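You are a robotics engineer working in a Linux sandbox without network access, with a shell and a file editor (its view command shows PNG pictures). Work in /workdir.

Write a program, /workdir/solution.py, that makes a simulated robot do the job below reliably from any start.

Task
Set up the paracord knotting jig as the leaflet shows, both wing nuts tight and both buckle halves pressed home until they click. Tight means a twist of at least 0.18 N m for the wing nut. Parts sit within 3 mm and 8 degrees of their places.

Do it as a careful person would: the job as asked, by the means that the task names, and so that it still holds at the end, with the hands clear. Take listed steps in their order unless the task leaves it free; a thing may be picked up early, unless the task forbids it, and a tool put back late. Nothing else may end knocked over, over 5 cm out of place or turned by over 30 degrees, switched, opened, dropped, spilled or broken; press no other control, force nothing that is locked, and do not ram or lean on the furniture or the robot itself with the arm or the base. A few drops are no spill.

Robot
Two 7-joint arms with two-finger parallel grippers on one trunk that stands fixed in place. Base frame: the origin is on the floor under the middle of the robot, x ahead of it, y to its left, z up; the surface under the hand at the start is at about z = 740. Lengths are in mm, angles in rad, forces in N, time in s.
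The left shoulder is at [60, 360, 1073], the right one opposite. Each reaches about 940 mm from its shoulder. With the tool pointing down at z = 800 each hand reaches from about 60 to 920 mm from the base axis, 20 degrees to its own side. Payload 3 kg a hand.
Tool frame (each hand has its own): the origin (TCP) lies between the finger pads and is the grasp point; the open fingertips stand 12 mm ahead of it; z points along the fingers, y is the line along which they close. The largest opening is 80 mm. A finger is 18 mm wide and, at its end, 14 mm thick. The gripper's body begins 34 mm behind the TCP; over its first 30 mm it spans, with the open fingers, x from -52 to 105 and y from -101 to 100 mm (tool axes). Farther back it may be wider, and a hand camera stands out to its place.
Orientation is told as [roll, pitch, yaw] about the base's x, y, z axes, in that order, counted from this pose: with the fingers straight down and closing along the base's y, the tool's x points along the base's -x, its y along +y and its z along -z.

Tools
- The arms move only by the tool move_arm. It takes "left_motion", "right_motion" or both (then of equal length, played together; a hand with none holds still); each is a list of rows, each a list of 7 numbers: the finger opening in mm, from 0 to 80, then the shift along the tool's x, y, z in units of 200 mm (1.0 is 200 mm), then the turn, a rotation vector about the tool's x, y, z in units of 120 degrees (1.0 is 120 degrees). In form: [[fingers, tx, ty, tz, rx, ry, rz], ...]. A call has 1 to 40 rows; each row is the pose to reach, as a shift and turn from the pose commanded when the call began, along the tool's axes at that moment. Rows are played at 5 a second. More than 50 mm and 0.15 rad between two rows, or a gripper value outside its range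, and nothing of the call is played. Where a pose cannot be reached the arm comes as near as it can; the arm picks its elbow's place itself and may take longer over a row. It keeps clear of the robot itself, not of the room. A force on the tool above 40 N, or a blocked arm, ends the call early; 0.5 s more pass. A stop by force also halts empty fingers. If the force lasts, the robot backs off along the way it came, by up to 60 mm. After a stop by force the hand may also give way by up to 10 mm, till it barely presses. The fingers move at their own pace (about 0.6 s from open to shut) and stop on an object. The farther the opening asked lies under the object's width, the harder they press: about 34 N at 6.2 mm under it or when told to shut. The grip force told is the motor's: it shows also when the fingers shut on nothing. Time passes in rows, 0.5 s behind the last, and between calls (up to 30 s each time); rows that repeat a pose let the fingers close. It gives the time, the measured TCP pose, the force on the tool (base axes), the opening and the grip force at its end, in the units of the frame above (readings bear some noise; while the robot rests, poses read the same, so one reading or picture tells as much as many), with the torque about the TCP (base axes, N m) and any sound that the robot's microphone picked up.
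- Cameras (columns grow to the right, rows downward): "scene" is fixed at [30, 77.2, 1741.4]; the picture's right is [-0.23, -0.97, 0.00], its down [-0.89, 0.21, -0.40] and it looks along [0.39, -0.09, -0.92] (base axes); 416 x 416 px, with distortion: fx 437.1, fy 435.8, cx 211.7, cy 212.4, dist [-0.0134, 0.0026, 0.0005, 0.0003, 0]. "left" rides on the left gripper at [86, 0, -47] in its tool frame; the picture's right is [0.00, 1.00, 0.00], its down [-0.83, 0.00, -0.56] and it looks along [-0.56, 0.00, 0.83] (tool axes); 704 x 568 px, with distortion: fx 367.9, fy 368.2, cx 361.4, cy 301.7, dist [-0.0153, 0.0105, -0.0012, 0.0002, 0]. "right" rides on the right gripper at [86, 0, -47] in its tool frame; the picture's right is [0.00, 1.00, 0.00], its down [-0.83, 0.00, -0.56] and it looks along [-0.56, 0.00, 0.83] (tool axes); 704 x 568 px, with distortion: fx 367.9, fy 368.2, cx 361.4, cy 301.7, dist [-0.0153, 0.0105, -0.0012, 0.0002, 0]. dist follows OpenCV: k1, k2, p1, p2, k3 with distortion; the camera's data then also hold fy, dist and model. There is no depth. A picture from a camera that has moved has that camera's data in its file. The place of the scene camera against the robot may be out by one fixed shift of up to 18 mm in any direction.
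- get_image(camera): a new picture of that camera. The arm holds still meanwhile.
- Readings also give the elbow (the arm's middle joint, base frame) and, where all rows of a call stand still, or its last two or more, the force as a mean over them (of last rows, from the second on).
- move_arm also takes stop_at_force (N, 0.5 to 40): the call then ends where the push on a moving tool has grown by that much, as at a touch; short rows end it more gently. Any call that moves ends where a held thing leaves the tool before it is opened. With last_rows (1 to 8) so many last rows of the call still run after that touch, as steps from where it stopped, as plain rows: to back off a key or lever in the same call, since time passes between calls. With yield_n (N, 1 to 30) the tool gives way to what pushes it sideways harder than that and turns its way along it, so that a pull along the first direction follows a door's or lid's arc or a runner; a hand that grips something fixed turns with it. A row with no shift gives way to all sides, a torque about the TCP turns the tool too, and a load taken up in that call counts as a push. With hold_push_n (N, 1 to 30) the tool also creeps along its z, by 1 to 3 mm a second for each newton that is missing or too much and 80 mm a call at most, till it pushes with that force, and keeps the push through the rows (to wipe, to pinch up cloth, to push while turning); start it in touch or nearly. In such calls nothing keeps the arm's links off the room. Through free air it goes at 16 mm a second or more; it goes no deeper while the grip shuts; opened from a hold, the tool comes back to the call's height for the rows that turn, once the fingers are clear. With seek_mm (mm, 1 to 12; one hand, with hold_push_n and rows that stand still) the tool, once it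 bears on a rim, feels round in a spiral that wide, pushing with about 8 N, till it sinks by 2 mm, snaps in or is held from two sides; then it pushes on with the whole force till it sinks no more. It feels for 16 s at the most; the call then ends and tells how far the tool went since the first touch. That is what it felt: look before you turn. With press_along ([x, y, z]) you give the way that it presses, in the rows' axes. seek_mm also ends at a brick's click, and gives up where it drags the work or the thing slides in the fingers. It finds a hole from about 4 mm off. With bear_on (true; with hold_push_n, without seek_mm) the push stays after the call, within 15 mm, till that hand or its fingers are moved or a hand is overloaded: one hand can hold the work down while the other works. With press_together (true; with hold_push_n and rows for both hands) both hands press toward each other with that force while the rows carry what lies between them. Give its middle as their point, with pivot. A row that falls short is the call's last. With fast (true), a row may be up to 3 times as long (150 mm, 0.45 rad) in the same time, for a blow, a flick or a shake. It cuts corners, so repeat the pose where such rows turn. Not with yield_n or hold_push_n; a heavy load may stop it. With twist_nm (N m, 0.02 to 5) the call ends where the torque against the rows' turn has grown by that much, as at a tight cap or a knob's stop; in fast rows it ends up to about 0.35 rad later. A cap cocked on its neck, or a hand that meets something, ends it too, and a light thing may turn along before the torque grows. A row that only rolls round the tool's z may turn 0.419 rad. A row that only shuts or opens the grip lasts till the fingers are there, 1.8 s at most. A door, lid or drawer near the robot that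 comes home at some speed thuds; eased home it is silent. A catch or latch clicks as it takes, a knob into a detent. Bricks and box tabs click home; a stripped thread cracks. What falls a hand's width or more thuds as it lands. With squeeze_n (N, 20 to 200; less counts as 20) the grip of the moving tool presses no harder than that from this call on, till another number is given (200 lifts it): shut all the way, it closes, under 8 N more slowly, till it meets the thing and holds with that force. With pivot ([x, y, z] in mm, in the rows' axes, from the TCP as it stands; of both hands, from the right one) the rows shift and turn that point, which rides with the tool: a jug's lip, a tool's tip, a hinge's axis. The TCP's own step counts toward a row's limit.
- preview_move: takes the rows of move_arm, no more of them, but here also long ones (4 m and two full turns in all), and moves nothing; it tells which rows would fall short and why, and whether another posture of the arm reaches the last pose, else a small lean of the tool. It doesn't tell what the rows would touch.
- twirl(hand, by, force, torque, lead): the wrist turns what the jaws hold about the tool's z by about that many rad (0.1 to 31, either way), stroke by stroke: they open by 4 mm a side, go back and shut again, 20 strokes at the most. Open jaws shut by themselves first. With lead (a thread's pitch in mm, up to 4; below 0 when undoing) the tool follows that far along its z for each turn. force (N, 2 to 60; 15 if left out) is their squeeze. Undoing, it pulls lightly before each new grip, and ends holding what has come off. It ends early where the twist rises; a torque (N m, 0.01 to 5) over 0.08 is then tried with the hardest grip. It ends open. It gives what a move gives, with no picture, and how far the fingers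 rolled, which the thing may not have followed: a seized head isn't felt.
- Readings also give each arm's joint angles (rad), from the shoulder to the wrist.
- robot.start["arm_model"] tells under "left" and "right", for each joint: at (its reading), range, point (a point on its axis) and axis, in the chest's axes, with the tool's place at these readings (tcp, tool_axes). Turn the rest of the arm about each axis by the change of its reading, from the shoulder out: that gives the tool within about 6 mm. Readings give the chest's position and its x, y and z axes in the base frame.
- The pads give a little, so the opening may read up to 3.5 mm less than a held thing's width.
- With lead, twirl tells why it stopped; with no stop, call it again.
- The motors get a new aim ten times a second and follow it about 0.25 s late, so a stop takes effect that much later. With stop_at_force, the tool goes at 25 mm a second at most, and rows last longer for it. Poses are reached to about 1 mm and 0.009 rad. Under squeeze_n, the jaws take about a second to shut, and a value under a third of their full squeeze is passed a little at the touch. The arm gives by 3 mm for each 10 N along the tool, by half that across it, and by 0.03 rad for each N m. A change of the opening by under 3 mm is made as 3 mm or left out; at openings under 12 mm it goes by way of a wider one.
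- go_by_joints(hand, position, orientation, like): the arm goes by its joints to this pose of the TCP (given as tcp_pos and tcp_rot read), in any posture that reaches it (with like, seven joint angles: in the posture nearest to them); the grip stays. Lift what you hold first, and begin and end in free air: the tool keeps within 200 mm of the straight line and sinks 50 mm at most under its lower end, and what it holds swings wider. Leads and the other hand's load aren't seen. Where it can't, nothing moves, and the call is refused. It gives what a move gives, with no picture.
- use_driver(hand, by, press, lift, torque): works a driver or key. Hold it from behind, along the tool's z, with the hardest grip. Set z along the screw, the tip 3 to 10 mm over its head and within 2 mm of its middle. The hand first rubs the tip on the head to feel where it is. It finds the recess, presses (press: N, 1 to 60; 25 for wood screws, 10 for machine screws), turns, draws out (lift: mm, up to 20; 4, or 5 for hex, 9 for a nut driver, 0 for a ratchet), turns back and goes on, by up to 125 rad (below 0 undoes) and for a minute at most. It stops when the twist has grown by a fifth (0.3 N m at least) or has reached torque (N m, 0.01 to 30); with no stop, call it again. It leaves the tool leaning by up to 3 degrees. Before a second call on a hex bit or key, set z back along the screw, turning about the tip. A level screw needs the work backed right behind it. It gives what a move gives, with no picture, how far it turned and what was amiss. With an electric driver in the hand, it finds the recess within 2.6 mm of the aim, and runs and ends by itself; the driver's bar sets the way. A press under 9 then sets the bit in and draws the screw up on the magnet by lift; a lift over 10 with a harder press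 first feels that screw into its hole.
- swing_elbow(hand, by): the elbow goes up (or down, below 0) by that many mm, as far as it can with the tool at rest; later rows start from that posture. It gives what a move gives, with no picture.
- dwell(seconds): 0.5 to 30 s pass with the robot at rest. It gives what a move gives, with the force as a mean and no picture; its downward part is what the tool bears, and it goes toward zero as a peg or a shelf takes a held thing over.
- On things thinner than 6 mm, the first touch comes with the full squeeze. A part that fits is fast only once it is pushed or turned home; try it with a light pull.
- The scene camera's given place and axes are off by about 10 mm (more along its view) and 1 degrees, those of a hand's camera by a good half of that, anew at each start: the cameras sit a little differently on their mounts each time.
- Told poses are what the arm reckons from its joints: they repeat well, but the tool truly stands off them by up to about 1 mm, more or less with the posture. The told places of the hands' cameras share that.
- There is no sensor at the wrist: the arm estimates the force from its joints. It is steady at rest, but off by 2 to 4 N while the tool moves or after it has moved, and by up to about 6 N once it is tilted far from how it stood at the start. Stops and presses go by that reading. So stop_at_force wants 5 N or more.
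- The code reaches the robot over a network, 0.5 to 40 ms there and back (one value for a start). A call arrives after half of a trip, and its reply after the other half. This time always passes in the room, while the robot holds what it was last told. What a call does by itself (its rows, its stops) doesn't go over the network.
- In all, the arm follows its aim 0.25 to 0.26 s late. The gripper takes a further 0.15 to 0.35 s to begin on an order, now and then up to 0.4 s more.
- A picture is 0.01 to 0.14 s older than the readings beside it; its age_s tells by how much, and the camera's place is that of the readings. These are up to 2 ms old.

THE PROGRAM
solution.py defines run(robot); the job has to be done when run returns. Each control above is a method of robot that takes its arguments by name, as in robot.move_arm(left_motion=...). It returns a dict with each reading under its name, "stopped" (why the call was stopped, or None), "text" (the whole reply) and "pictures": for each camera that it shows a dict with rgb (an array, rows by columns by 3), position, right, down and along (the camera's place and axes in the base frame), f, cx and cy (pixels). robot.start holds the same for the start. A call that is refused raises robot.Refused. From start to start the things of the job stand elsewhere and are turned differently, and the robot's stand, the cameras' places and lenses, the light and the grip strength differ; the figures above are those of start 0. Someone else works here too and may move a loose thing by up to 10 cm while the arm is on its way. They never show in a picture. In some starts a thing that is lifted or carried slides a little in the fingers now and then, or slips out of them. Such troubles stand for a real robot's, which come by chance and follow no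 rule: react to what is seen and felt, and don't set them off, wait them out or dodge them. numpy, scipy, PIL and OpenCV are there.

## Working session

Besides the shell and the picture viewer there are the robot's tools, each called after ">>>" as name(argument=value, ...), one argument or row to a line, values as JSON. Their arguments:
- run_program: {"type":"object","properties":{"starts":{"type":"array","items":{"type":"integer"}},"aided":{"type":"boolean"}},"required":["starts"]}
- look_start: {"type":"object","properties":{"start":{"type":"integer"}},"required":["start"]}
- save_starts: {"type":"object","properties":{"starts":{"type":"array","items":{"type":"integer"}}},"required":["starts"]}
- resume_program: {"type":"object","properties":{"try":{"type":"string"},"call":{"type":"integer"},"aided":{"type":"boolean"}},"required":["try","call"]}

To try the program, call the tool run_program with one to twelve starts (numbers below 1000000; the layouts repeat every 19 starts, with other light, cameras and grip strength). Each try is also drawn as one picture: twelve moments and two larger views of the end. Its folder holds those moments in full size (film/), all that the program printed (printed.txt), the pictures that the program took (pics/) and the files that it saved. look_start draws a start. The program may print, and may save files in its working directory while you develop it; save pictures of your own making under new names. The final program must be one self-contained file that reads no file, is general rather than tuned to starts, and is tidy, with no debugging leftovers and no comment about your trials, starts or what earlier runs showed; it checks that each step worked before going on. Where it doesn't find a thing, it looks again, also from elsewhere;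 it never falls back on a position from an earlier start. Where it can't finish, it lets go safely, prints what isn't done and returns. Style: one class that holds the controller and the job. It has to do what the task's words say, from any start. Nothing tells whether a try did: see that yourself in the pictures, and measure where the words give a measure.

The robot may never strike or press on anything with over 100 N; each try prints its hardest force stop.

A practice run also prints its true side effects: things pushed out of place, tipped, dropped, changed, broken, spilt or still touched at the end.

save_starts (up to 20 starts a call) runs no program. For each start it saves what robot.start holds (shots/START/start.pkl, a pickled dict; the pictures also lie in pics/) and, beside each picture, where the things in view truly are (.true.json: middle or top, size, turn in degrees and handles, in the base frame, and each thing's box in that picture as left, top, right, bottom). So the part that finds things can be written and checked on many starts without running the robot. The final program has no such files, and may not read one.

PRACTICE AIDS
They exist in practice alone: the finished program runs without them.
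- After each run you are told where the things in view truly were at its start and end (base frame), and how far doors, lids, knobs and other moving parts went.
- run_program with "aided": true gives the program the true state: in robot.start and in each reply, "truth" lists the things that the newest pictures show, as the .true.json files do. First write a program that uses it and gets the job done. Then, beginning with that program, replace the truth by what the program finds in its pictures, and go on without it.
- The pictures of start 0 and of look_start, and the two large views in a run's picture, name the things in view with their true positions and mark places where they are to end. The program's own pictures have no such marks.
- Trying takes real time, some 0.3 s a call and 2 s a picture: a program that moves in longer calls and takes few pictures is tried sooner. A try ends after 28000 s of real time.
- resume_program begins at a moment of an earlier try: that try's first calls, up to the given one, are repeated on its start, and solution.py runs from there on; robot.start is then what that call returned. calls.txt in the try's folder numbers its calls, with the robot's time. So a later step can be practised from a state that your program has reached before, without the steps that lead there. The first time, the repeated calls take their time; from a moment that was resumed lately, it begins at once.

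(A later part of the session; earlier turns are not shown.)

```bash
cd /workdir && ls && wc -l src/*
```

```text
dev
pics
runs
shots
solution.py
src
start0
   64 src/a_geom.py
   66 src/b_shape.py
  160 src/c_view.py
  107 src/d_parts.py
   69 src/e_hand.py
   35 src/f_colour.py
  173 src/g_find.py
   90 src/h_space.py
   95 src/i_steps.py
  569 src/j_job.py
 1428 total
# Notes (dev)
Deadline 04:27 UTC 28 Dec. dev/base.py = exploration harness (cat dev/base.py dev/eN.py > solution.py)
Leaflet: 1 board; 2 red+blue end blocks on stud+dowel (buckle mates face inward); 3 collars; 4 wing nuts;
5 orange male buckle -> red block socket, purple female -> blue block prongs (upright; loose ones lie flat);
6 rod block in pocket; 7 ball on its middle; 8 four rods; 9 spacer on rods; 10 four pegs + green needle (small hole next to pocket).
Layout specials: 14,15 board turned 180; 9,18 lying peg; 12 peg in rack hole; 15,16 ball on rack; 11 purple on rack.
Board identical in all layouts (checked to 0.1mm). calibrate() in src/e_hand.py works on all 38 hands with 3 views (yaw 0, .8 + pitch .55; fingers OPEN); dev/cal19.pkl; loaded(i) gives calibrated views.
```

```bash
cd /workdir && cat src/j_job.py
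```

```text
# ---------------------------------------------------------------- the robot and the job

class JigSetter:
    """Sets up the knotting jig. A step that goes wrong raises RuntimeError, and is then tried afresh."""

    def __init__(self, robot):
        self.robot, self.reading = robot, robot.start
        self.hands = [Record(name=name, side=side, mount=np.eye(4), mat=None, held=None)
                      for name, side in (("left", 1), ("right", -1))]
        for hand in self.hands:
            hand.aim, hand.opening = self.tool(hand), self.read(hand, "gripper_width")
            hand.camera = inverse(hand.aim) @ told_pose(robot.start["pictures"][hand.name])
        self.scene = Record(board=None, leaflet=None, racks=[], mat=None, mat_half=None)
        self.loose, self.fitted, self.mishaps = [], [], []

    # ------------------------------------------------------------ arms

    def read(self, hand, what):
        return self.reading[f"{hand.name}_{what}"]

    def tool(self, hand):
        turn = Rotation.from_euler("xyz", self.read(hand, "tcp_rot")).as_matrix()
        return pose(self.read(hand, "tcp_pos"), turn @ TOOL_DOWN)

    def other(self, hand):
        return self.hands[hand is self.hands[0]]

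    def play(self, hand, poses, **options):
        """Send the tool through these poses, one a row. Tells whether that was stopped."""
        for first in range(0, len(poses), 40):
            batch = poses[first:first + 40]
            rows = [[hand.opening, *D[:3, 3] / 200, *turn_of(D) / np.radians(120)] for D in inverse(hand.aim) @ batch]
            self.reading = self.robot.move_arm(**{f"{hand.name}_motion": np.array(rows).tolist()}, **options)
            hand.aim = self.tool(hand) if self.reading["stopped"] or "hold_push_n" in options else batch[-1]
            if self.reading["stopped"]:
                return True
        return False

    def rows(self, hand, targets, speed):
        stops = [hand.aim, *targets]
        return [T for a, b in zip(stops, targets) for T in between(hand.side, a, b, speed / 5, 0.14)]

    def move(self, hand, *targets, speed=220, rest=0, **options):
        """Move through free air, and check that the tool got there."""
        stopped = self.play(hand, self.rows(hand, targets, speed) + [targets[-1]] * rest, **options)
        if stopped or norm(self.tool(hand)[:3, 3] - targets[-1][:3, 3]) > 15:
            hand.aim = self.tool(hand)
            self.mishaps.append((hand.side, targets[-1]))
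            raise RuntimeError(f"the {hand.name} hand did not get there: {self.reading['stopped']}")

    def settle(self, hand, target, tolerance=0.7):
        """Bring the tool exactly to a pose nearby."""
        for _ in range(3):
            self.move(hand, target, speed=60, rest=2)
            miss = inverse(target) @ self.tool(hand)
            if norm(miss[:3, 3]) < tolerance and norm(turn_of(miss)) < 0.009:
                return
            hand.aim = self.tool(hand)

    def rise(self, hand, height, speed=100):
        self.move(hand, moved(hand.aim, Z * height), speed=speed)

    def grip(self, hand, opening):
        hand.opening = float(np.clip(opening, 0, 80))
        self.play(hand, [hand.aim])
        return self.read(hand, "gripper_width")

    def holds(self, hand):
        return hand.held is not None and -4.5 < self.read(hand, "gripper_width") - hand.held.width < 2.5

    def obstacles(self, without=None):
        """All that is known to be in the way, as (body, pose)."""
        scene, board = self.scene, self.scene.board
        things = [(RACK, T) for T in scene.racks] + [(LEAFLET, scene.leaflet), (BOARD, board), (BENCH, flat(0, 0, TABLE))]
        things += [(part.kind.body, board @ part.pose) for part in self.fitted]
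        return things + [(part.kind.body, part.pose) for part in self.loose if part is not without]

    def bulk(self, hand):
        """The hand and its load, as (body, pose in the tool frame)."""
        if hand.held:
            return [(hand_shape(round(hand.held.width)), np.eye(4)), (hand.held.kind.body, hand.held.pose)]
        return [(hand_shape(round(hand.opening)), np.eye(4))]

    def travel(self, hand, goal, rest=0):
        """Move to the goal by the lowest way on which the hand and its load clear everything."""
        start, idle, side = hand.aim, self.other(hand), hand.side
        obstacles = self.obstacles() + [(body, idle.aim @ at) for body, at in self.bulk(idle)]
        room = lambda T: min(gaps(body, T @ at, obstacles).min() for body, at in self.bulk(hand))
        ends = [(T[:2, 3], room(T) - 1, stretch(side, T) - 1) for T in (start, goal)]
        wanted = lambda T: min(18, *(gap + 0.1 * norm(T[:2, 3] - place) for place, gap, _ in ends))
        least = lambda T: min(ARM_FOLDED + 20, *(length + 0.2 * norm(T[:2, 3] - place) for place, _, length in ends))
        ways = [[start, goal]]
        for back in (0, 80, 160, -80):
            for rise in (0, 30, 60, 100, 150):
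                z = max(start[2, 3], goal[2, 3]) + rise
                up, over = (moved(T, Z * (z - T[2, 3])) for T in (start, goal))
                x = max(up[0, 3], over[0, 3]) - back
                ways.append([start, up, *(moved(T, X * (x - T[0, 3]) * (back < 0 or x < T[0, 3])) for T in (up, over)),
                             over, goal])
        for way in ways:
            poses = [off_shoulder(side, T, least(T)) for a, b in zip(way, way[1:]) if not np.allclose(a, b)
                     for T in between(side, a, b, 33, 0.135)]
            if all(room(T) >= wanted(T) for T in poses):
                return self.move(hand, *poses or [goal], rest=rest)
        self.mishaps.append((side, goal))
        raise RuntimeError(f"no clear way for the {hand.name} hand")

    def park(self, hand):
        """Take the hand out of the way, and put its arm back into an easy posture."""
        place = tool_pose((320, hand.side * 500, 1050))
        if norm(hand.aim[:3, 3] - place[:3, 3]) > 1:
            self.travel(hand, place)
            self.reading = self.robot.go_by_joints(hand=hand.name, position=place[:3, 3].tolist(),
                                                   orientation=[0, 0, 0], like=[0, -0.6, 0, 2.6, 0, 1.0, 0])

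    # ------------------------------------------------------------ looking

    def look(self, hand):
        """A picture from the hand's camera; the arm has to be at rest."""
        picture = self.robot.get_image(camera=hand.name)["pictures"][hand.name]
        tool = pose(self.tool(hand)[:3, 3], told_pose(picture)[:3, :3] @ hand.camera[:3, :3].T)
        view = make_view(picture, tool @ hand.camera, hand.mount)
        view.tool, view.opening = tool, self.read(hand, "gripper_width")
        view.blockers = [(finger_cover(round(view.opening)), tool)]
        mat = mat_colour(view.image)
        view.mat = hand.mat = hand.mat if mat is None else mat
        return view

    def look_at(self, hand, point, distance, yaw=0.0, lean=0.0):
        camera = tool_pose((0, 0, 0), yaw, lean) @ hand.camera
        self.travel(hand, tool_pose(point - distance * camera[:3, 2] - camera[:3, 3], yaw, lean), rest=3)
        return self.look(hand)

    def find_board(self):
        """Look over the bench with both hands till the board and the leaflet behind it are found."""
        scene, grid = self.scene, make_grid((250, -600), (1000, 600), 4)
        for ahead in (450, 560, 380):
            views = []
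            for hand in self.hands:
                hand.opening = 80.0
                self.move(hand, tool_pose((ahead, 25 + hand.side * 190, 1090), lean=-0.3), rest=3)
                views.append(self.look(hand))
                hand.mount = seat_camera(views[-1])
            score, scene.board = find_slabs(views, BOARD, "light wood", grid, TABLE + BOARD_HEIGHT, 2 * BOARD_HALF)[0]
            scene.leaflet = find_leaflet(views, scene.board)
            self.note("found", score, backing(views, LEAFLET, scene.leaflet), scene.leaflet[:3, 3])
            if score > 0.25 and backing(views, LEAFLET, scene.leaflet) > 0.17:
                return views
        raise RuntimeError("the board and the leaflet were not found")

    def get_bearings(self):
        """Gauge both cameras on the board, and find everything on the bench."""
        scene, views = self.scene, self.find_board()
        for hand, first in zip(self.hands, list(views)):
            self.park(self.other(hand))
            spot = scene.board[:3, 3] + Y * hand.side * 70
            near = [self.look_at(hand, spot, 220, *angles) for angles in ((0, 0), (0.8, 0), (0, -0.55))]
            hand.mount, scene.board = calibrate(near, scene.board)
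            first.camera = first.told @ hand.mount
            views += self.survey_side(hand)
        scene.leaflet = find_leaflet(views, scene.board)
        grid = make_grid(scene.board[:2, 3] - (450, 650), scene.board[:2, 3] + (450, 650), 4)
        scene.mat, scene.mat_half = find_mat(views, grid, TABLE)
        self.take_stock(views)

    def survey_side(self, hand, shift=0.0):
        """Pictures from above of the hand's half of the bench."""
        views = []
        for x, y in ((-130, 40), (-130, 300), (60, 330)):
            place = self.scene.board[:2, 3] + (x + shift, hand.side * (y - shift))
            self.travel(hand, tool_pose((*place, 970), lean=-0.42), rest=3)
            views.append(self.look(hand))
        return views

    def take_stock(self, views, thorough=False):
        """Find the racks and the parts that are still loose."""
        scene, middle = self.scene, self.scene.board[:2, 3]
        for view in views:
            view.blockers.append((LEAFLET, scene.leaflet))
        racks = find_slabs(views, RACK, "dark wood", make_grid(middle - (330, 520), middle + (280, 520), 4),
                           scene.board[2, 3], 2 * RACK_HALF)
        scene.racks = [T for score, T in racks[:2] if score > 0.42]
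        self.loose = []
        for name in SEARCH_ORDER:
            self.search(views, KINDS[name], middle, (330, 520), thorough)

    def missing(self, kind):
        held = [hand.held for hand in self.hands if hand.held]
        return kind.count - sum(part.kind is kind for part in self.loose + self.fitted + held)

    def search(self, views, kind, middle, half, thorough):
        """Look for the missing parts of one kind within this distance of the middle."""
        scene, grid = self.scene, make_grid(middle - half, middle + half, 2)
        region = inside(scene.mat, scene.mat_half + 70, grid.places)
        region &= ~inside(scene.leaflet @ pose((90, 0, 0)), (90, 212), grid.places)
        fitted = [Record(kind=part.kind, pose=scene.board @ part.pose) for part in self.fitted]
        if self.missing(kind):
            self.loose += find_parts(views, kind, self.missing(kind), grid, scene, region, self.loose + fitted, thorough)

    def confirm(self, view, part):
        """Find the part afresh in a near view. Tells whether it still lies as it was thought to."""
        ground = part.pose @ inverse(part.way.pose)
        yaws = yaw_of(ground) + (np.array([0, -0.1, 0.1]) if part.way.period else np.zeros(1))
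        ways = [part.way] if part.way.upright else [way for way in part.kind.rests if not way.upright]
        fit = max((lay([view], part.kind, way, *ground[:3, 3], yaws, 5) for way in ways), key=lambda fit: fit.score)
        self.note("confirm", fit.score, (fit.pose - part.pose)[:2, 3], fit.way is part.way)
        if fit.score > 0.3:
            same = part.way.rolled or not fit.way.rolled
            part.way = part.way if same else fit.way
            part.pose = fit.pose @ inverse(fit.way.pose) @ part.way.pose
            return same
        self.loose = [other for other in self.loose if other is not part]
        self.search([view], part.kind, part.pose[:2, 3], (150, 150), True)
        return False

    def gauge_load(self, hand, view, doubt=0.0):
        """Measure how the part sits in the fingers; it may have slid.

        One view tells depth poorly, so along its line of sight a small shift is not believed, unless in doubt."""
        held, tool, body = hand.held, view.tool, hand.held.kind.body
        near = Record(**{**vars(view), "blockers": [(fingers(view.opening), tool)]})
        slack = np.array([1.0 + doubt, 0.4, 1.0 + doubt, 0.004, 0.008 + doubt / 100, 0.004])
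        if held.kind.name == "wing nut" and held.way.upright:
            spins = [held.pose @ flat(0, 0, 0, angle) for angle in np.arange(-12, 13) * 0.04]
            held.pose, slack[5] = max(spins, key=lambda T: support(near, body, tool @ T)[0]), 0.03
        fits = [refine([near], body, tool @ held.pose, tool, slack, (5, 4, 3, 2, 1.5))]
        tries = [tool @ pose(turn=Y * angle) @ held.pose for angle in np.arange(-10, 11) * 0.04]
        fits += [refine([near], body, T, tool, slack * [1, 1, 1, 1, 3, 1])
                 for _, T in sweep(near, body, tries, 12, tool[:3, [0, 2]].T, 1.5)[:3]]
        scores = [support(near, body, T)[0] - 0.12 * (T is not fits[0]) for T in fits]
        fit = fits[np.argmax(scores)]
        shift = (fit @ inverse(held.pose) - tool)[:3, 3]
        sight = unit(apply(fit, held.way.core.mean(0)) - view.camera[:3, 3])
        across = shift - (shift @ sight) * sight
        depth = (shift @ sight) - (norm(across) > 0.9) * sight[2] * across[2] / (1 - sight[2] ** 2)
        self.note("load", max(scores), inverse(tool) @ fit @ inverse(held.pose), depth)
        if max(scores) > 0.25:
            held.pose = inverse(tool) @ moved(fit, -sight * depth * (abs(depth) < 4 and not doubt))
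        view.blockers.append((body, tool @ held.pose))

    def gauge_board(self, view):
        """Measure where the board is now; it is light, and slides."""
        known, blockers = self.scene.board, list(view.blockers)
        for span, angles in ((4, [0]), (40, np.arange(-12, 13) * 0.012)):
            for _, T in sweep(view, BOARD, [known @ flat(0, 0, 0, angle) for angle in angles], span, blur=1.5)[:3]:
                view.blockers = blockers + [(part.kind.body, T @ part.pose) for part in self.fitted]
                fit = refine([view], BOARD, T, T, [3, 3, 0, 0, 0, 0.01])
                score = support(view, BOARD, fit)[0]
                view.blockers = blockers
                self.note("board", score, inverse(known) @ fit)
                if score > 0.45:
                    self.scene.board = fit
                    return
        raise RuntimeError("the board is not where it was")

    def gauge_base(self, view, step):
        """The pose of what the step's part goes on, as this view shows it."""
        self.gauge_board(view)
        base, board = self.base(step), self.scene.board
        view.blockers += [(part.kind.body, board @ part.pose) for part in self.fitted if part is not base]
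        view.blockers += [(BOARD, board)] * (base is not None)
        body = base.kind.body if base else only(BOARD, norm(BOARD.points - step.place[:3, 3]) < 85)
        T = board @ base.pose if base else board
        fit = refine([view], body, T, T @ pose(step.place[:3, 3]), [1.0, 1.0, 0.3, 0, 0, 0.01 if base else 0.002])
< truncated lines 265-296 >
...t.cost = best.cost if best.cost < limit else np.inf
        return best

    def screwing(self, hand, grip, T, obstacles):
        """The hand on a nut at this pose, turned to where a half turn of it can begin."""
        middle = attitude(hand.side, T @ grip.pose)[1]
        stroke = [self.hold(hand, grip, [T @ flat(0, 0, 0, angle - middle)], obstacles, [WING_ROOM])
                  for angle in np.linspace(np.pi / 2, -np.pi / 2, 9)]
        return Record(**{**vars(stroke[0]), "cost": max(option.cost for option in stroke)})

    def fittings(self, step):
        """The ways to hold the step's part at its place, cheapest first."""
        kind, T = step.kind, self.scene.board @ self.goal(step)
        grips, obstacles = fitting_grips(kind, UPRIGHT_GRIPS[kind.name][1]), nearby(self.obstacles(), T)
        if kind.name == "wing nut":
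            options = [self.screwing(hand, grips[0], T, obstacles) for hand in self.hands]
        else:
            options = [self.hold(hand, grip, T @ turns(kind.period), obstacles, [9.0])
                       for hand in self.hands for grip in grips]
        options = [option for option in options if option.cost < np.inf]
        for option in options:
            option.turn = inverse(T) @ option.pose
            option.cost += 3 * abs(option.grip.lean) + 1.5 * (option.grip.place != grips[0].place)
        return sorted(options, key=lambda option: option.cost)

    def cheapest(self, part, options, obstacles):
        """The best of these ways (cost so far, hand, grip, details) to take the part."""
        best, poses = Record(cost=np.inf), part.pose @ turns(part.way.period)
        obstacles = nearby(obstacles, part.pose) + [(part.kind.body, part.pose)]
        for cost, hand, grip, details in options:
            if cost < best.cost:
                plan = self.hold(hand, grip, poses, obstacles, limit=best.cost - cost)
                if plan.cost < np.inf:
                    best = Record(**{**vars(plan), "cost": cost + plan.cost, "fitting": None, "tilt": 0.0, **details})
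                    best.part, best.turn = part, inverse(part.pose) @ plan.pose
        return best

    def plan_pick(self, part, fittings, obstacles):
        """The cheapest way to take the part so that it can be fitted: as it stands, handed over, or stood up first."""
        kind, way = part.kind, part.way
        if way.upright:
            options = [(f.cost, f.hand, upright_grip(kind, f.grip.place, f.grip.lean, f.grip.flip, way.seat), {"fitting": f})
                       for f in fittings]
        elif kind.name == "wing nut":
            options = [(14 * tilt ** 2, hand, grip, {"tilt": tilt})
                       for hand in self.hands for grip, tilt in tipping_grips(way) if not way.rolled]
        else:
            clear = CROSSWISE_GRIPS[kind.name][0][1] + 27 * ("buckle" not in kind.name)
            options = [(f.cost + 0.5 * rank, self.other(f.hand), grip, {"fitting": f})
                       for f in fittings if f.grip.place[1] > clear and abs(f.grip.lean) < 0.2
                       for rank, grip in enumerate(giving_grips(kind))]
        return self.cheapest(part, options, obstacles)

    def plan_carry(self, part, obstacles):
        """The cheapest way to take the part just to put it down elsewhere."""
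        grips = carrying_grips(part.kind, part.way)
        return self.cheapest(part, [(0.0, hand, grip, {}) for grip in grips for hand in self.hands], obstacles)

    def free_places(self, kind, way, obstacles):
        """Poses for a part on open ground of the mat or between the end blocks, the roomiest and nearest first."""
        scene = self.scene
        grid = make_grid(scene.board[:2, 3] - 450, scene.board[:2, 3] + 450, 5)
        shelf = inside(scene.board @ pose((-51, -12, 0)), (50, 37), grid.places)
        free = inside(scene.mat, scene.mat_half - 10, grid.places)
        free &= ~inside(scene.leaflet @ pose((200, 0, 0)), (210, 220), grid.places)
        for body, T in obstacles:
            if body is not BENCH:
                free &= ~covers(body, T, grid.places, 0) | shelf & (body is BOARD)
        room = cv2.distanceTransform(free.astype(np.uint8), cv2.DIST_L2, 3) * grid.step
        places, options = grid.places[::4, ::4][free[::4, ::4]], []
        heights = scene.board[2, 3] - BOARD_HEIGHT * ~shelf[::4, ::4][free[::4, ::4]]
        for yaw in np.arange(12 if way.period else 1) * np.pi / 6:
            footprint = apply(flat(0, 0, 0, yaw) @ way.pose, kind.body.sparse[::3])[:, :2]
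            clear = sample(room, (places[:, None] + footprint - grid.places[0, 0]) / grid.step)[..., 0].min(1)
            options += [(norm(place - (430, 0)) / 200 + 3 * np.exp(-gap / 25), flat(*place, z, yaw) @ way.pose)
                        for place, z, gap in zip(places, heights, clear) if gap > 12]
        return [T for _, T in sorted(options, key=lambda option: option[0])]

    def plan_put(self, plan, fittings, obstacles):
        """Where to set the part down so that it can be taken again for fitting. A nut is let go of at a tilt."""
        kind, best = plan.part.kind, Record(cost=np.inf)
        way = kind.standing if plan.tilt or plan.part.way.upright else kind.lying
        let_go = pose(Z * 7 * np.sin(plan.tilt), Y * plan.tilt)
        for count, T in enumerate(self.free_places(kind, way, obstacles)[:3000]):
            spins = turns(2 * np.pi if way.period else 0)
            put = self.hold(plan.hand, plan.grip, T @ spins @ let_go, nearby(obstacles, T), [plan.opening - plan.grip.width],
                            best.cost - 2)
            if put.cost < np.inf:
                put.part = Record(kind=kind, way=way, pose=T)
                put.cost += self.plan_pick(put.part, fittings, obstacles).cost if fittings else 0
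                best = min(best, put, key=lambda option: option.cost)
            if best.cost < 8 + count / 40:
                break
        if best.cost == np.inf:
            raise RuntimeError(f"there is no place to put the {kind.name} down")
        return best

    def plan_fetch(self, step):
        """What to pick up next for this step, and where to put it down if it cannot be fitted from that grip."""
        fittings, parts = self.fittings(step), [part for part in self.loose if part.kind is step.kind]
        if not fittings or not parts:
            raise RuntimeError(f"the {step.kind.name} was not found" if fittings else "its place cannot be reached")
        plan = min((self.plan_pick(part, fittings, self.obstacles(part)) for part in parts), key=lambda p: p.cost)
        detour = fittings[0].cost + (12 if step.kind.name == "wing nut" else 6)
        if plan.cost > detour + 2:
            carry = min((self.plan_carry(part, self.obstacles(part)) for part in parts), key=lambda p: p.cost)
            plan = carry if carry.cost + detour < plan.cost else plan
        if plan.cost == np.inf:
            raise RuntimeError(f"the {step.kind.name} cannot be reached")
        if plan.fitting is None:
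            plan.put = self.plan_put(plan, fittings, self.obstacles(plan.part))
        return plan

    # ------------------------------------------------------------ handling

    def pick(self, plan):
        """Take the part, after a last look at it. Tells False if it is not where it was."""
        hand, part, grip = plan.hand, plan.part, plan.grip
        self.park(self.other(hand))
        hand.opening = plan.opening
        self.travel(hand, moved(part.pose @ plan.turn @ grip.pose, Z * HOVER), rest=3)
        if not self.confirm(self.look(hand), part):
            return False
        target = part.pose @ plan.turn @ grip.pose
        self.settle(hand, moved(target, Z * 30))
        if self.play(hand, self.rows(hand, [target], 25), stop_at_force=9) and self.tool(hand)[2, 3] > target[2, 3] + 1.5:
            self.mishaps.append((hand.side, target))
            raise RuntimeError(f"the fingers met something on the way to the {part.kind.name}")
        self.loose = [other for other in self.loose if other is not part]
        self.take(hand, part, part.pose @ plan.turn, grip)
        self.rise(hand, 22, speed=40)
        self.rise(hand, 30)
        self.check_load(hand)
        return True

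    def take(self, hand, part, T, grip):
        """Shut the fingers on the part at this pose."""
        slip = (inverse(self.tool(hand)) @ T @ grip.pose)[:3, 3] * (1, 0, 1)
        self.grip(hand, grip.width - 9)
        hand.held = Record(kind=part.kind, way=part.way, pose=moved(inverse(grip.pose), slip), width=grip.width)
        self.check_load(hand)

    def put_down(self, put):
        hand = put.hand
        target = put.pose @ inverse(hand.held.pose)
        self.travel(hand, moved(target, Z * 45))
        self.check_load(hand)
        self.settle(hand, moved(target, Z * 12))
        self.lower(hand, moved(target, Z * 0.5), overshoot=0)
        self.release(hand, put.opening)
        self.loose.append(put.part)
        self.rise(hand, 60)

    def hand_over(self, taker, grip):
        """Pass a part that was taken lying to the other hand, which takes it by its head."""
        giver = self.other(taker)
        part = giver.held
        self.travel(giver, tool_pose((max(self.scene.board[0, 3] - 130, 410), 0, 940), taker.side * np.pi / 2, 0.87), rest=3)
        self.check_load(giver)
        self.gauge_load(giver, self.look(giver))
        T = min((self.tool(giver) @ part.pose @ turn for turn in turns(np.pi)),
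                key=lambda T: strain(taker.side, T @ grip.pose))
        taker.opening = grip.width + 12
        self.travel(taker, T @ grip.pose @ pose(-Z * 70))
        self.settle(taker, T @ grip.pose @ pose(-Z * 25))
        self.move(taker, T @ grip.pose, speed=25, stop_at_force=9)
        self.take(taker, Record(kind=part.kind, way=part.kind.standing), T, grip)
        self.release(giver, part.width + 14)
        self.move(giver, giver.aim @ pose(-Z * 80), speed=100)
        self.park(giver)
        self.check_load(taker)

    def check_load(self, hand):
        if not self.holds(hand):
            raise RuntimeError(f"the {hand.held.kind.name} is not in the {hand.name} hand")

    def release(self, hand, opening):
        self.grip(hand, opening)
        hand.held = None

    def lower(self, hand, target, overshoot=3.0, force=7):
        """Let the tool down to the target until it meets something. Tells how far above the target it stays."""
        self.play(hand, self.rows(hand, [moved(target, -Z * overshoot)], 15), stop_at_force=force)
        return self.tool(hand)[2, 3] - target[2, 3]

    def feel(self, hand, target, force=9):
        """Feel round for the hole while pressing down, and go in. Tells how far above the target the tool stays."""
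        down = hand.aim[:3, :3].T @ -Z
        self.play(hand, [hand.aim] * 3, hold_push_n=force, seek_mm=2.5, press_along=down.tolist())
        return self.tool(hand)[2, 3] - target[2, 3]

    def line_up(self, hand, step, turn):
        """Bring the held part right over its place. Gives the tool's pose for the part in place."""
        target = self.scene.board @ self.goal(step) @ turn @ inverse(hand.held.pose)
        self.travel(hand, moved(target, Z * (step.entry + 20)), rest=3)
        self.check_load(hand)
        view = self.look(hand)
        self.gauge_load(hand, view)
        target = self.gauge_base(view, step) @ step.place @ turn @ inverse(hand.held.pose)
        self.settle(hand, moved(target, Z * (step.entry + 4)), 0.5)
        return target

    def insert(self, hand, step, turn):
        """Put the held part in its place."""
        for _ in range(3):
            target = self.line_up(hand, step, turn)
            short = self.lower(hand, target)
            self.note("lower", short, (inverse(target) @ self.tool(hand))[:3, 3])
            for _ in range(2):
                if short > step.rest:
                    short = self.feel(hand, target)
                    self.note("feel", short, (inverse(target) @ self.tool(hand))[:3, 3])
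            if short <= step.rest:
                return target
            self.rise(hand, step.entry + 15 - short, speed=40)
        raise RuntimeError(f"the {step.kind.name} does not go into its place")

    def twist(self, hand, start, angle, **options):
        """Turn the nut on to this angle from the start of the stroke. Tells whether it got tight."""
        end = start @ pose(Z * angle / (2 * np.pi) * PITCH, Z * angle)
        while self.play(hand, self.rows(hand, [end], 50), twist_nm=TIGHT, **options):
            firm = self.play(hand, [hand.aim @ pose(turn=Z * 0.03 * i) for i in range(1, 16)], twist_nm=TIGHT)
            self.note("twist", firm, attitude(hand.side, self.tool(hand))[1])
            if firm or attitude(hand.side, hand.aim)[1] < attitude(hand.side, end)[1]:
                return firm
        return False

    def screw_down(self, hand, step, fitting):
        """Run the nut down its stud by half turns till it is tight."""
        start, tight = hand.aim, False
        for stroke in range(24):
            tight = self.twist(hand, start, np.pi, **{"hold_push_n": 4} if stroke == 0 else {})
            self.release(hand, fitting.opening)
            if tight:
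                break
            if stroke % 4 == 0:
                start = self.gauge_base(self.look(hand), step) @ step.place @ fitting.turn @ fitting.grip.pose
            self.move(hand, start, rest=1)
            self.settle(hand, start)
            self.take(hand, Record(kind=step.kind, way=step.kind.standing), start @ inverse(fitting.grip.pose), fitting.grip)
        self.note("strokes", stroke, tight)
        if not tight:
            raise RuntimeError("the wing nut does not get tight")

    # ------------------------------------------------------------ the job

    def fetch(self, step):
        """Get a part for this step into a hand, upright. Gives the way to fit it."""
        for _ in range(8):
            plan = self.plan_fetch(step)
            self.note("plan", plan)
            if not self.pick(plan):
                continue
            if plan.fitting is None:
                self.put_down(plan.put)
                continue
            if not plan.part.way.upright:
                self.hand_over(plan.fitting.hand, plan.fitting.grip)
            return plan.fitting
        raise RuntimeError(f"no {step.kind.name} could be taken")

    def do_step(self, step):
        fitting = self.fetch(step)
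        hand = fitting.hand
        self.insert(hand, step, fitting.turn)
        if step.kind.name == "wing nut":
            self.screw_down(hand, step, fitting)
            fitting.turn = flat(0, 0, 0, yaw_of(inverse(self.scene.board) @ self.tool(hand) @ inverse(fitting.grip.pose)))
        else:
            self.release(hand, fitting.opening)
        self.fitted.append(Record(kind=step.kind, pose=self.goal(step) @ fitting.turn, step=step))
        self.rise(hand, 55)
```

```bash
cd /workdir && sed -n 258,300p src/j_job.py; cat src/i_steps.py src/h_space.py
```

```text
        self.gauge_board(view)
        base, board = self.base(step), self.scene.board
        view.blockers += [(part.kind.body, board @ part.pose) for part in self.fitted if part is not base]
        view.blockers += [(BOARD, board)] * (base is not None)
        body = base.kind.body if base else only(BOARD, norm(BOARD.points - step.place[:3, 3]) < 85)
        T = board @ base.pose if base else board
        fit = refine([view], body, T, T @ pose(step.place[:3, 3]), [1.0, 1.0, 0.3, 0, 0, 0.01 if base else 0.002])
        score = support(view, body, fit)[0]
        self.note("base", score, inverse(T @ step.place) @ fit @ step.place, view)
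        return fit if score > 0.25 else T

    def base(self, step):
        return next((part for part in self.fitted if part.kind.name == step.base), None)

    def goal(self, step):
        """The part's place in the board's frame."""
        return self.base(step).pose @ step.place if self.base(step) else step.place

    # ------------------------------------------------------------ planning

    def hold(self, hand, grip, poses, obstacles, rooms=FINGER_ROOMS, limit=np.inf):
        """The easiest way to come down on a part with this grip, at one of these poses of the part.

        Its cost is infinite where none is in reach and leaves room for the hand."""
        best, options = Record(cost=limit, hand=hand, grip=grip), []
        for T in poses:
            tool = T @ grip.pose
            cost = max(strain(hand.side, tool), strain(hand.side, moved(tool, Z * HOVER))) + 3 * abs(grip.lean)
            for side, U in self.mishaps:
                likeness_ = np.exp(-norm((U - tool)[:2, 3]) / 40 - norm(turn_of(inverse(U) @ tool)) / 0.3)
                cost += 8 * likeness_ * (side == hand.side)
            options.append((cost, T, tool))
        for cost, T, tool in sorted(options, key=lambda option: option[0]):
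            for opening in np.minimum(grip.width + np.array(rooms), 80):
                room = gaps(hand_shape(round(opening)), tool, obstacles) if cost < best.cost else np.zeros(1)
                total = cost + 4 * np.exp(-room / 4).sum()
                if room.min() > 1.5 and total < best.cost:
                    best.cost, best.pose, best.opening = total, T, opening
        best.cost = best.cost if best.cost < limit else np.inf
        return best

    def screwing(self, hand, grip, T, obstacles):
        """The hand on a nut at this pose, turned to where a half turn of it can begin."""
# ---------------------------------------------------------------- the leaflet's steps, and how each part is held

def make_step(name, base, place, entry, rest=3.0):
    """The part goes to this place on its base. It meets the base entry mm higher, and slides in freely to rest mm."""
    return Record(kind=KINDS[name], base=base, place=place, entry=entry, rest=rest)


ROD_FOOT, PITCH, TIGHT = 16.0, 1.0, 0.3
STEPS = [
    make_step("red block", "board", flat(STUDS["red"] + 28, STUD_Y, 0), STUD_HEIGHT),
    make_step("blue block", "board", flat(STUDS["blue"] - 28, STUD_Y, 0, np.pi), STUD_HEIGHT),
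    *[make_step("collar", "board", flat(x, STUD_Y, 26), STUD_HEIGHT - 26) for x in STUDS.values()],
    *[make_step("wing nut", "board", flat(x, STUD_Y, 35), STUD_HEIGHT - 35, 8) for x in STUDS.values()],
    make_step("orange buckle", "red block", flat(MATE_X, 0, 29.3), 16.5, 12),
    make_step("purple buckle", "blue block", flat(MATE_X, 0, 30), 17.7, 13),
    make_step("rod block", "board", flat(POCKET_X, 0, -14), 14),
    make_step("ball", "rod block", flat(0, 0, 34.7), 2),
    *[make_step("rod", "rod block", flat(x, y, ROD_FOOT), 36 - ROD_FOOT) for x, y in ROD_PLACES],
    make_step("spacer", "rod block", flat(0, 0, ROD_FOOT + 82.7), 12),
    *[make_step("peg", "board", flat(x, HOLE_Y, -14.6), 14) for x in PEG_HOLES[::-1]],
    make_step("fid", "board", flat(FID_HOLE, HOLE_Y, -15), 15),
]

UPRIGHT_GRIPS = {  # width, then the TCP's places (along the pads, height): those for fitting, and more for carrying
    "red block": (40, [(-24, 22)], [(x, z) for x in (-35, -12, 5, 20, 34) for z in (22, 30)]),
    "collar": (22, [(0, 13)], []),
    "wing nut": (15.5, [(0, 14.5)], []),
    "orange buckle": (10.5, [(0, 31.5)], []),
    "purple buckle": (10.5, [(0, 24)], []),
    "rod block": (56, [(0, 29), (0, 38)], [(18, 34), (-18, 34)]),
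    "ball": (28.5, [(0, 17.5), (0, 22)], []),
    "rod": (10, [(0, 76), (0, 84)], []),
    "spacer": (50, [(0, 13)], [(16, 13), (-16, 13)]),
    "peg": (13.7, [(0, 27), (0, 36)], []),
    "fid": (5.8, [(0, 56), (0, 64)], []),
}
UPRIGHT_GRIPS["blue block"] = UPRIGHT_GRIPS["red block"]
CROSSWISE_GRIPS = {  # on lying parts: width, and the TCP's place along the part; the first is the one to stand it up from
    "wing nut": [(35.4, 20), (35.4, 14), (35.4, 24)],
    "orange buckle": [(30, 17), (30, 25), (30, 34)],
    "purple buckle": [(30, 9), (30, 2), (30, 17), (30, 29)],
    "rod": [(10, 42), (10, 20), (10, 66)],
    "peg": [(7.7, 4), (13.7, 24), (13.7, 36)],
    "fid": [(5.8, 24), (5.8, 40), (5.8, 56)],
}
LENGTHWISE_GRIPS = {  # width, and the TCP's places across the part
    "wing nut": (12.6, [0]), "orange buckle": (36.8, [0, 8, -8]), "purple buckle": (32.4, [0, 10, -10]), "peg": (40.7, [0]),
}
LEANS = (0.0, 0.18, -0.18, 0.35, -0.35, 0.52, -0.52, -0.7)
FINGER_ROOMS, WING_ROOM, HOVER = (10.0, 20.0, 5.0), 32.0, 70.0


def lowest_grip(lean):
    """The TCP's height when the finger ends are just clear of the ground."""
    return 1.2 + 12.4 * np.cos(lean) + 9 * abs(np.sin(lean))


def upright_grip(kind, place, lean, flip, least=0.0):
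    """The tool's pose on a standing part: on an end block across its width, on the others across their thickness."""
    yaw = 0.0 if kind.period > np.pi else np.pi / 2
    tool = flat(0, 0, max(place[1], least + lowest_grip(lean)), yaw) @ tool_pose((place[0], 0, 0), np.pi * flip, lean)
    return Record(pose=tool, width=UPRIGHT_GRIPS[kind.name][0], place=place, lean=lean, flip=flip)


def lying_grip(way, width, along, lean, quarter=0, aside=0.0):
    """The tool's pose on a lying part, with the camera toward the part's foot or so many quarter turns from it."""
    tool = tool_pose((along - way.size[0] / 2, aside, lowest_grip(lean)), quarter * np.pi / 2, lean)
    return Record(pose=inverse(way.pose) @ tool, width=width, lean=lean)


def fitting_grips(kind, places, least=0.0):
    flips = range(1 + (kind.period > np.pi))
    return [upright_grip(kind, place, lean, flip, least) for lean in LEANS for place in places for flip in flips]


def carrying_grips(kind, way):
    """All grips on a part that rests this way."""
    if way.upright:
        return fitting_grips(kind, UPRIGHT_GRIPS[kind.name][1] + UPRIGHT_GRIPS[kind.name][2], way.seat)
    length, asides = LENGTHWISE_GRIPS.get(kind.name, (0, []))
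    crosswise = [] if way.rolled else CROSSWISE_GRIPS[kind.name]
    return [lying_grip(way, *grip, lean, q) for grip in crosswise for lean in LEANS for q in (0, 2)] \
        + [lying_grip(way, length, length / 2, lean, q, aside) for aside in asides for lean in LEANS for q in (1, 3)]


def giving_grips(kind):
    """The grips on a lying part that leave its head to the other hand."""
    leans = (0.3, 0.42, 0.2) if "buckle" in kind.name else (0.0, 0.18)
    return [lying_grip(kind.lying, *CROSSWISE_GRIPS[kind.name][0], lean) for lean in leans]


def tipping_grips(way):
    """The grips on a lying nut, each with the tilt that is left when the hand has leant over as far as it can."""
    return [(lying_grip(way, *CROSSWISE_GRIPS["wing nut"][0], lean, 2 * (lean > 0)),
             np.pi / 2 - abs(lean) - (0.88 if lean > 0 else 0.62)) for lean in (0.18, 0.35, 0.5, -0.44, -0.6, -0.78)]
# ---------------------------------------------------------------- room to move

SHOULDER = np.array([60.0, 360.0, 1073.0])
ROLL_RANGE, ARM_FOLDED, ARM_STRAIGHT = 2.56, 210.0, 704.0


@cache
def hand_shape(opening):
    """The hand in the tool frame. The finger ends are cut short, since they have to come near the ground."""
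    pieces = [np.vstack([box(both(22), both(102), [-34]), box(both(33), both(103), (-50, -105))]),
              box((-53, -30), both(22), (-46, -100)),
              np.vstack([box([30], both(25), (-44, -100)), box([106], both(25), (-57, -100))]),
              lathe([(-100, 55), (-300, 60)])[::2]]
    for sign in (1, -1):
        y = lambda outer: (sign * opening / 2, sign * (opening / 2 + outer))
        pieces += [box(both(9), y(14), (-6, 8)), np.vstack([box(both(9), y(15), [-6]), box(both(12), y(34), [-34])])]
    return shape(pieces, step=7)


def distance(body, T, points):
    """How far the nearest of the points lies outside the body."""
    over = apply(inverse(T), points) @ body.planes[:, :3].T + body.planes[:, 3]
    return np.maximum.reduceat(over, body.starts, axis=1).min(initial=999.0)


def gaps(body, T, obstacles):
    """The body's gap to each obstacle (body, pose) that is near."""
    mine, result = apply(T, body.sparse), [99.0]
    for other, U in obstacles:
        theirs = apply(U, other.sparse)
        near_them = ((mine > theirs.min(0) - 25) & (mine < theirs.max(0) + 25)).all(1)
        near_me = ((theirs > mine.min(0) - 25) & (theirs < mine.max(0) + 25)).all(1)
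        if near_them.any() or near_me.any():
            result.append(min(distance(other, U, mine[near_them]), distance(body, T, theirs[near_me])))
    return np.array(result)


def nearby(obstacles, T):
    """The obstacles that a hand at this place might touch."""
    return [(body, U) for body, U in obstacles if distance(body, U, T[:3, 3] + Z * [[0], [80]]) < 170]


def attitude(side, T):
    """The tool's swing off the vertical (two angles), its yaw, and its roll off the middle of the last joint."""
    axis = np.cross(-Z, T[:3, 2])
    swing = unit(axis) * np.arctan2(norm(axis), -T[2, 2])
    middle = np.arctan2(T[1, 3] - side * SHOULDER[1], T[0, 3] - SHOULDER[0]) - side * np.pi / 4
    roll = wrap(yaw_of(pose(turn=-swing) @ T @ pose(turn=TOOL_DOWN)) - middle)
    return np.array([swing[0], swing[1], middle + roll]), roll


def between(side, start, end, shift, turn):
    """Poses from start to end at most this far apart, turning the way that the last joint can go."""
    first, last = attitude(side, start)[0], attitude(side, end)[0]
    way = end[:3, 3] - start[:3, 3]
    count = int(np.ceil(max(norm(way) / shift, norm(last - first) / turn, 1)))
    poses = []
    for t in np.arange(1, count + 1) / count:
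        angles = first + t * (last - first)
        poses.append(pose(start[:3, 3] + t * way, [*angles[:2], 0]) @ tool_pose((0, 0, 0), angles[2]))
    return poses


def stretch(side, T):
    """The distance from the shoulder to the wrist."""
    flange = T[:3, 3] - 207 * T[:3, 2] - SHOULDER * (1, side, 1)
    return norm(flange - 88 * unit(flange - (flange @ T[:3, 2]) * T[:3, 2]))


def off_shoulder(side, T, least):
    """The pose, moved outward till the wrist is that far from the shoulder."""
    while stretch(side, T) < least:
        T = moved(T, 2 * unit((T[:3, 3] - SHOULDER * (1, side, 1)) * (1, 1, 0)))
    return T


def strain(side, T):
    """How awkward the pose is for the arm on this side; infinite where it is out of reach."""
    length, roll, across = stretch(side, T), abs(attitude(side, T)[1]), max(0, -side * T[1, 3])
    if not ARM_FOLDED < length < ARM_STRAIGHT or roll > ROLL_RANGE or across > 340:
        return np.inf
    return 1.5 * np.exp((length - ARM_STRAIGHT) / 25) + 1.5 * np.exp((ARM_FOLDED - length) / 12) \
        + 0.5 * (roll / ROLL_RANGE) ** 4 + 0.1 * abs(wrap(yaw_of(T) - np.pi)) + across / 500 + (across / 300) ** 4


def turns(period):
    """The turns about its axis after which a part looks the same."""
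    return np.array([flat(0, 0, 0, yaw) for yaw in np.arange(0, 2 * np.pi - 0.01, period or np.pi / 12)])
```

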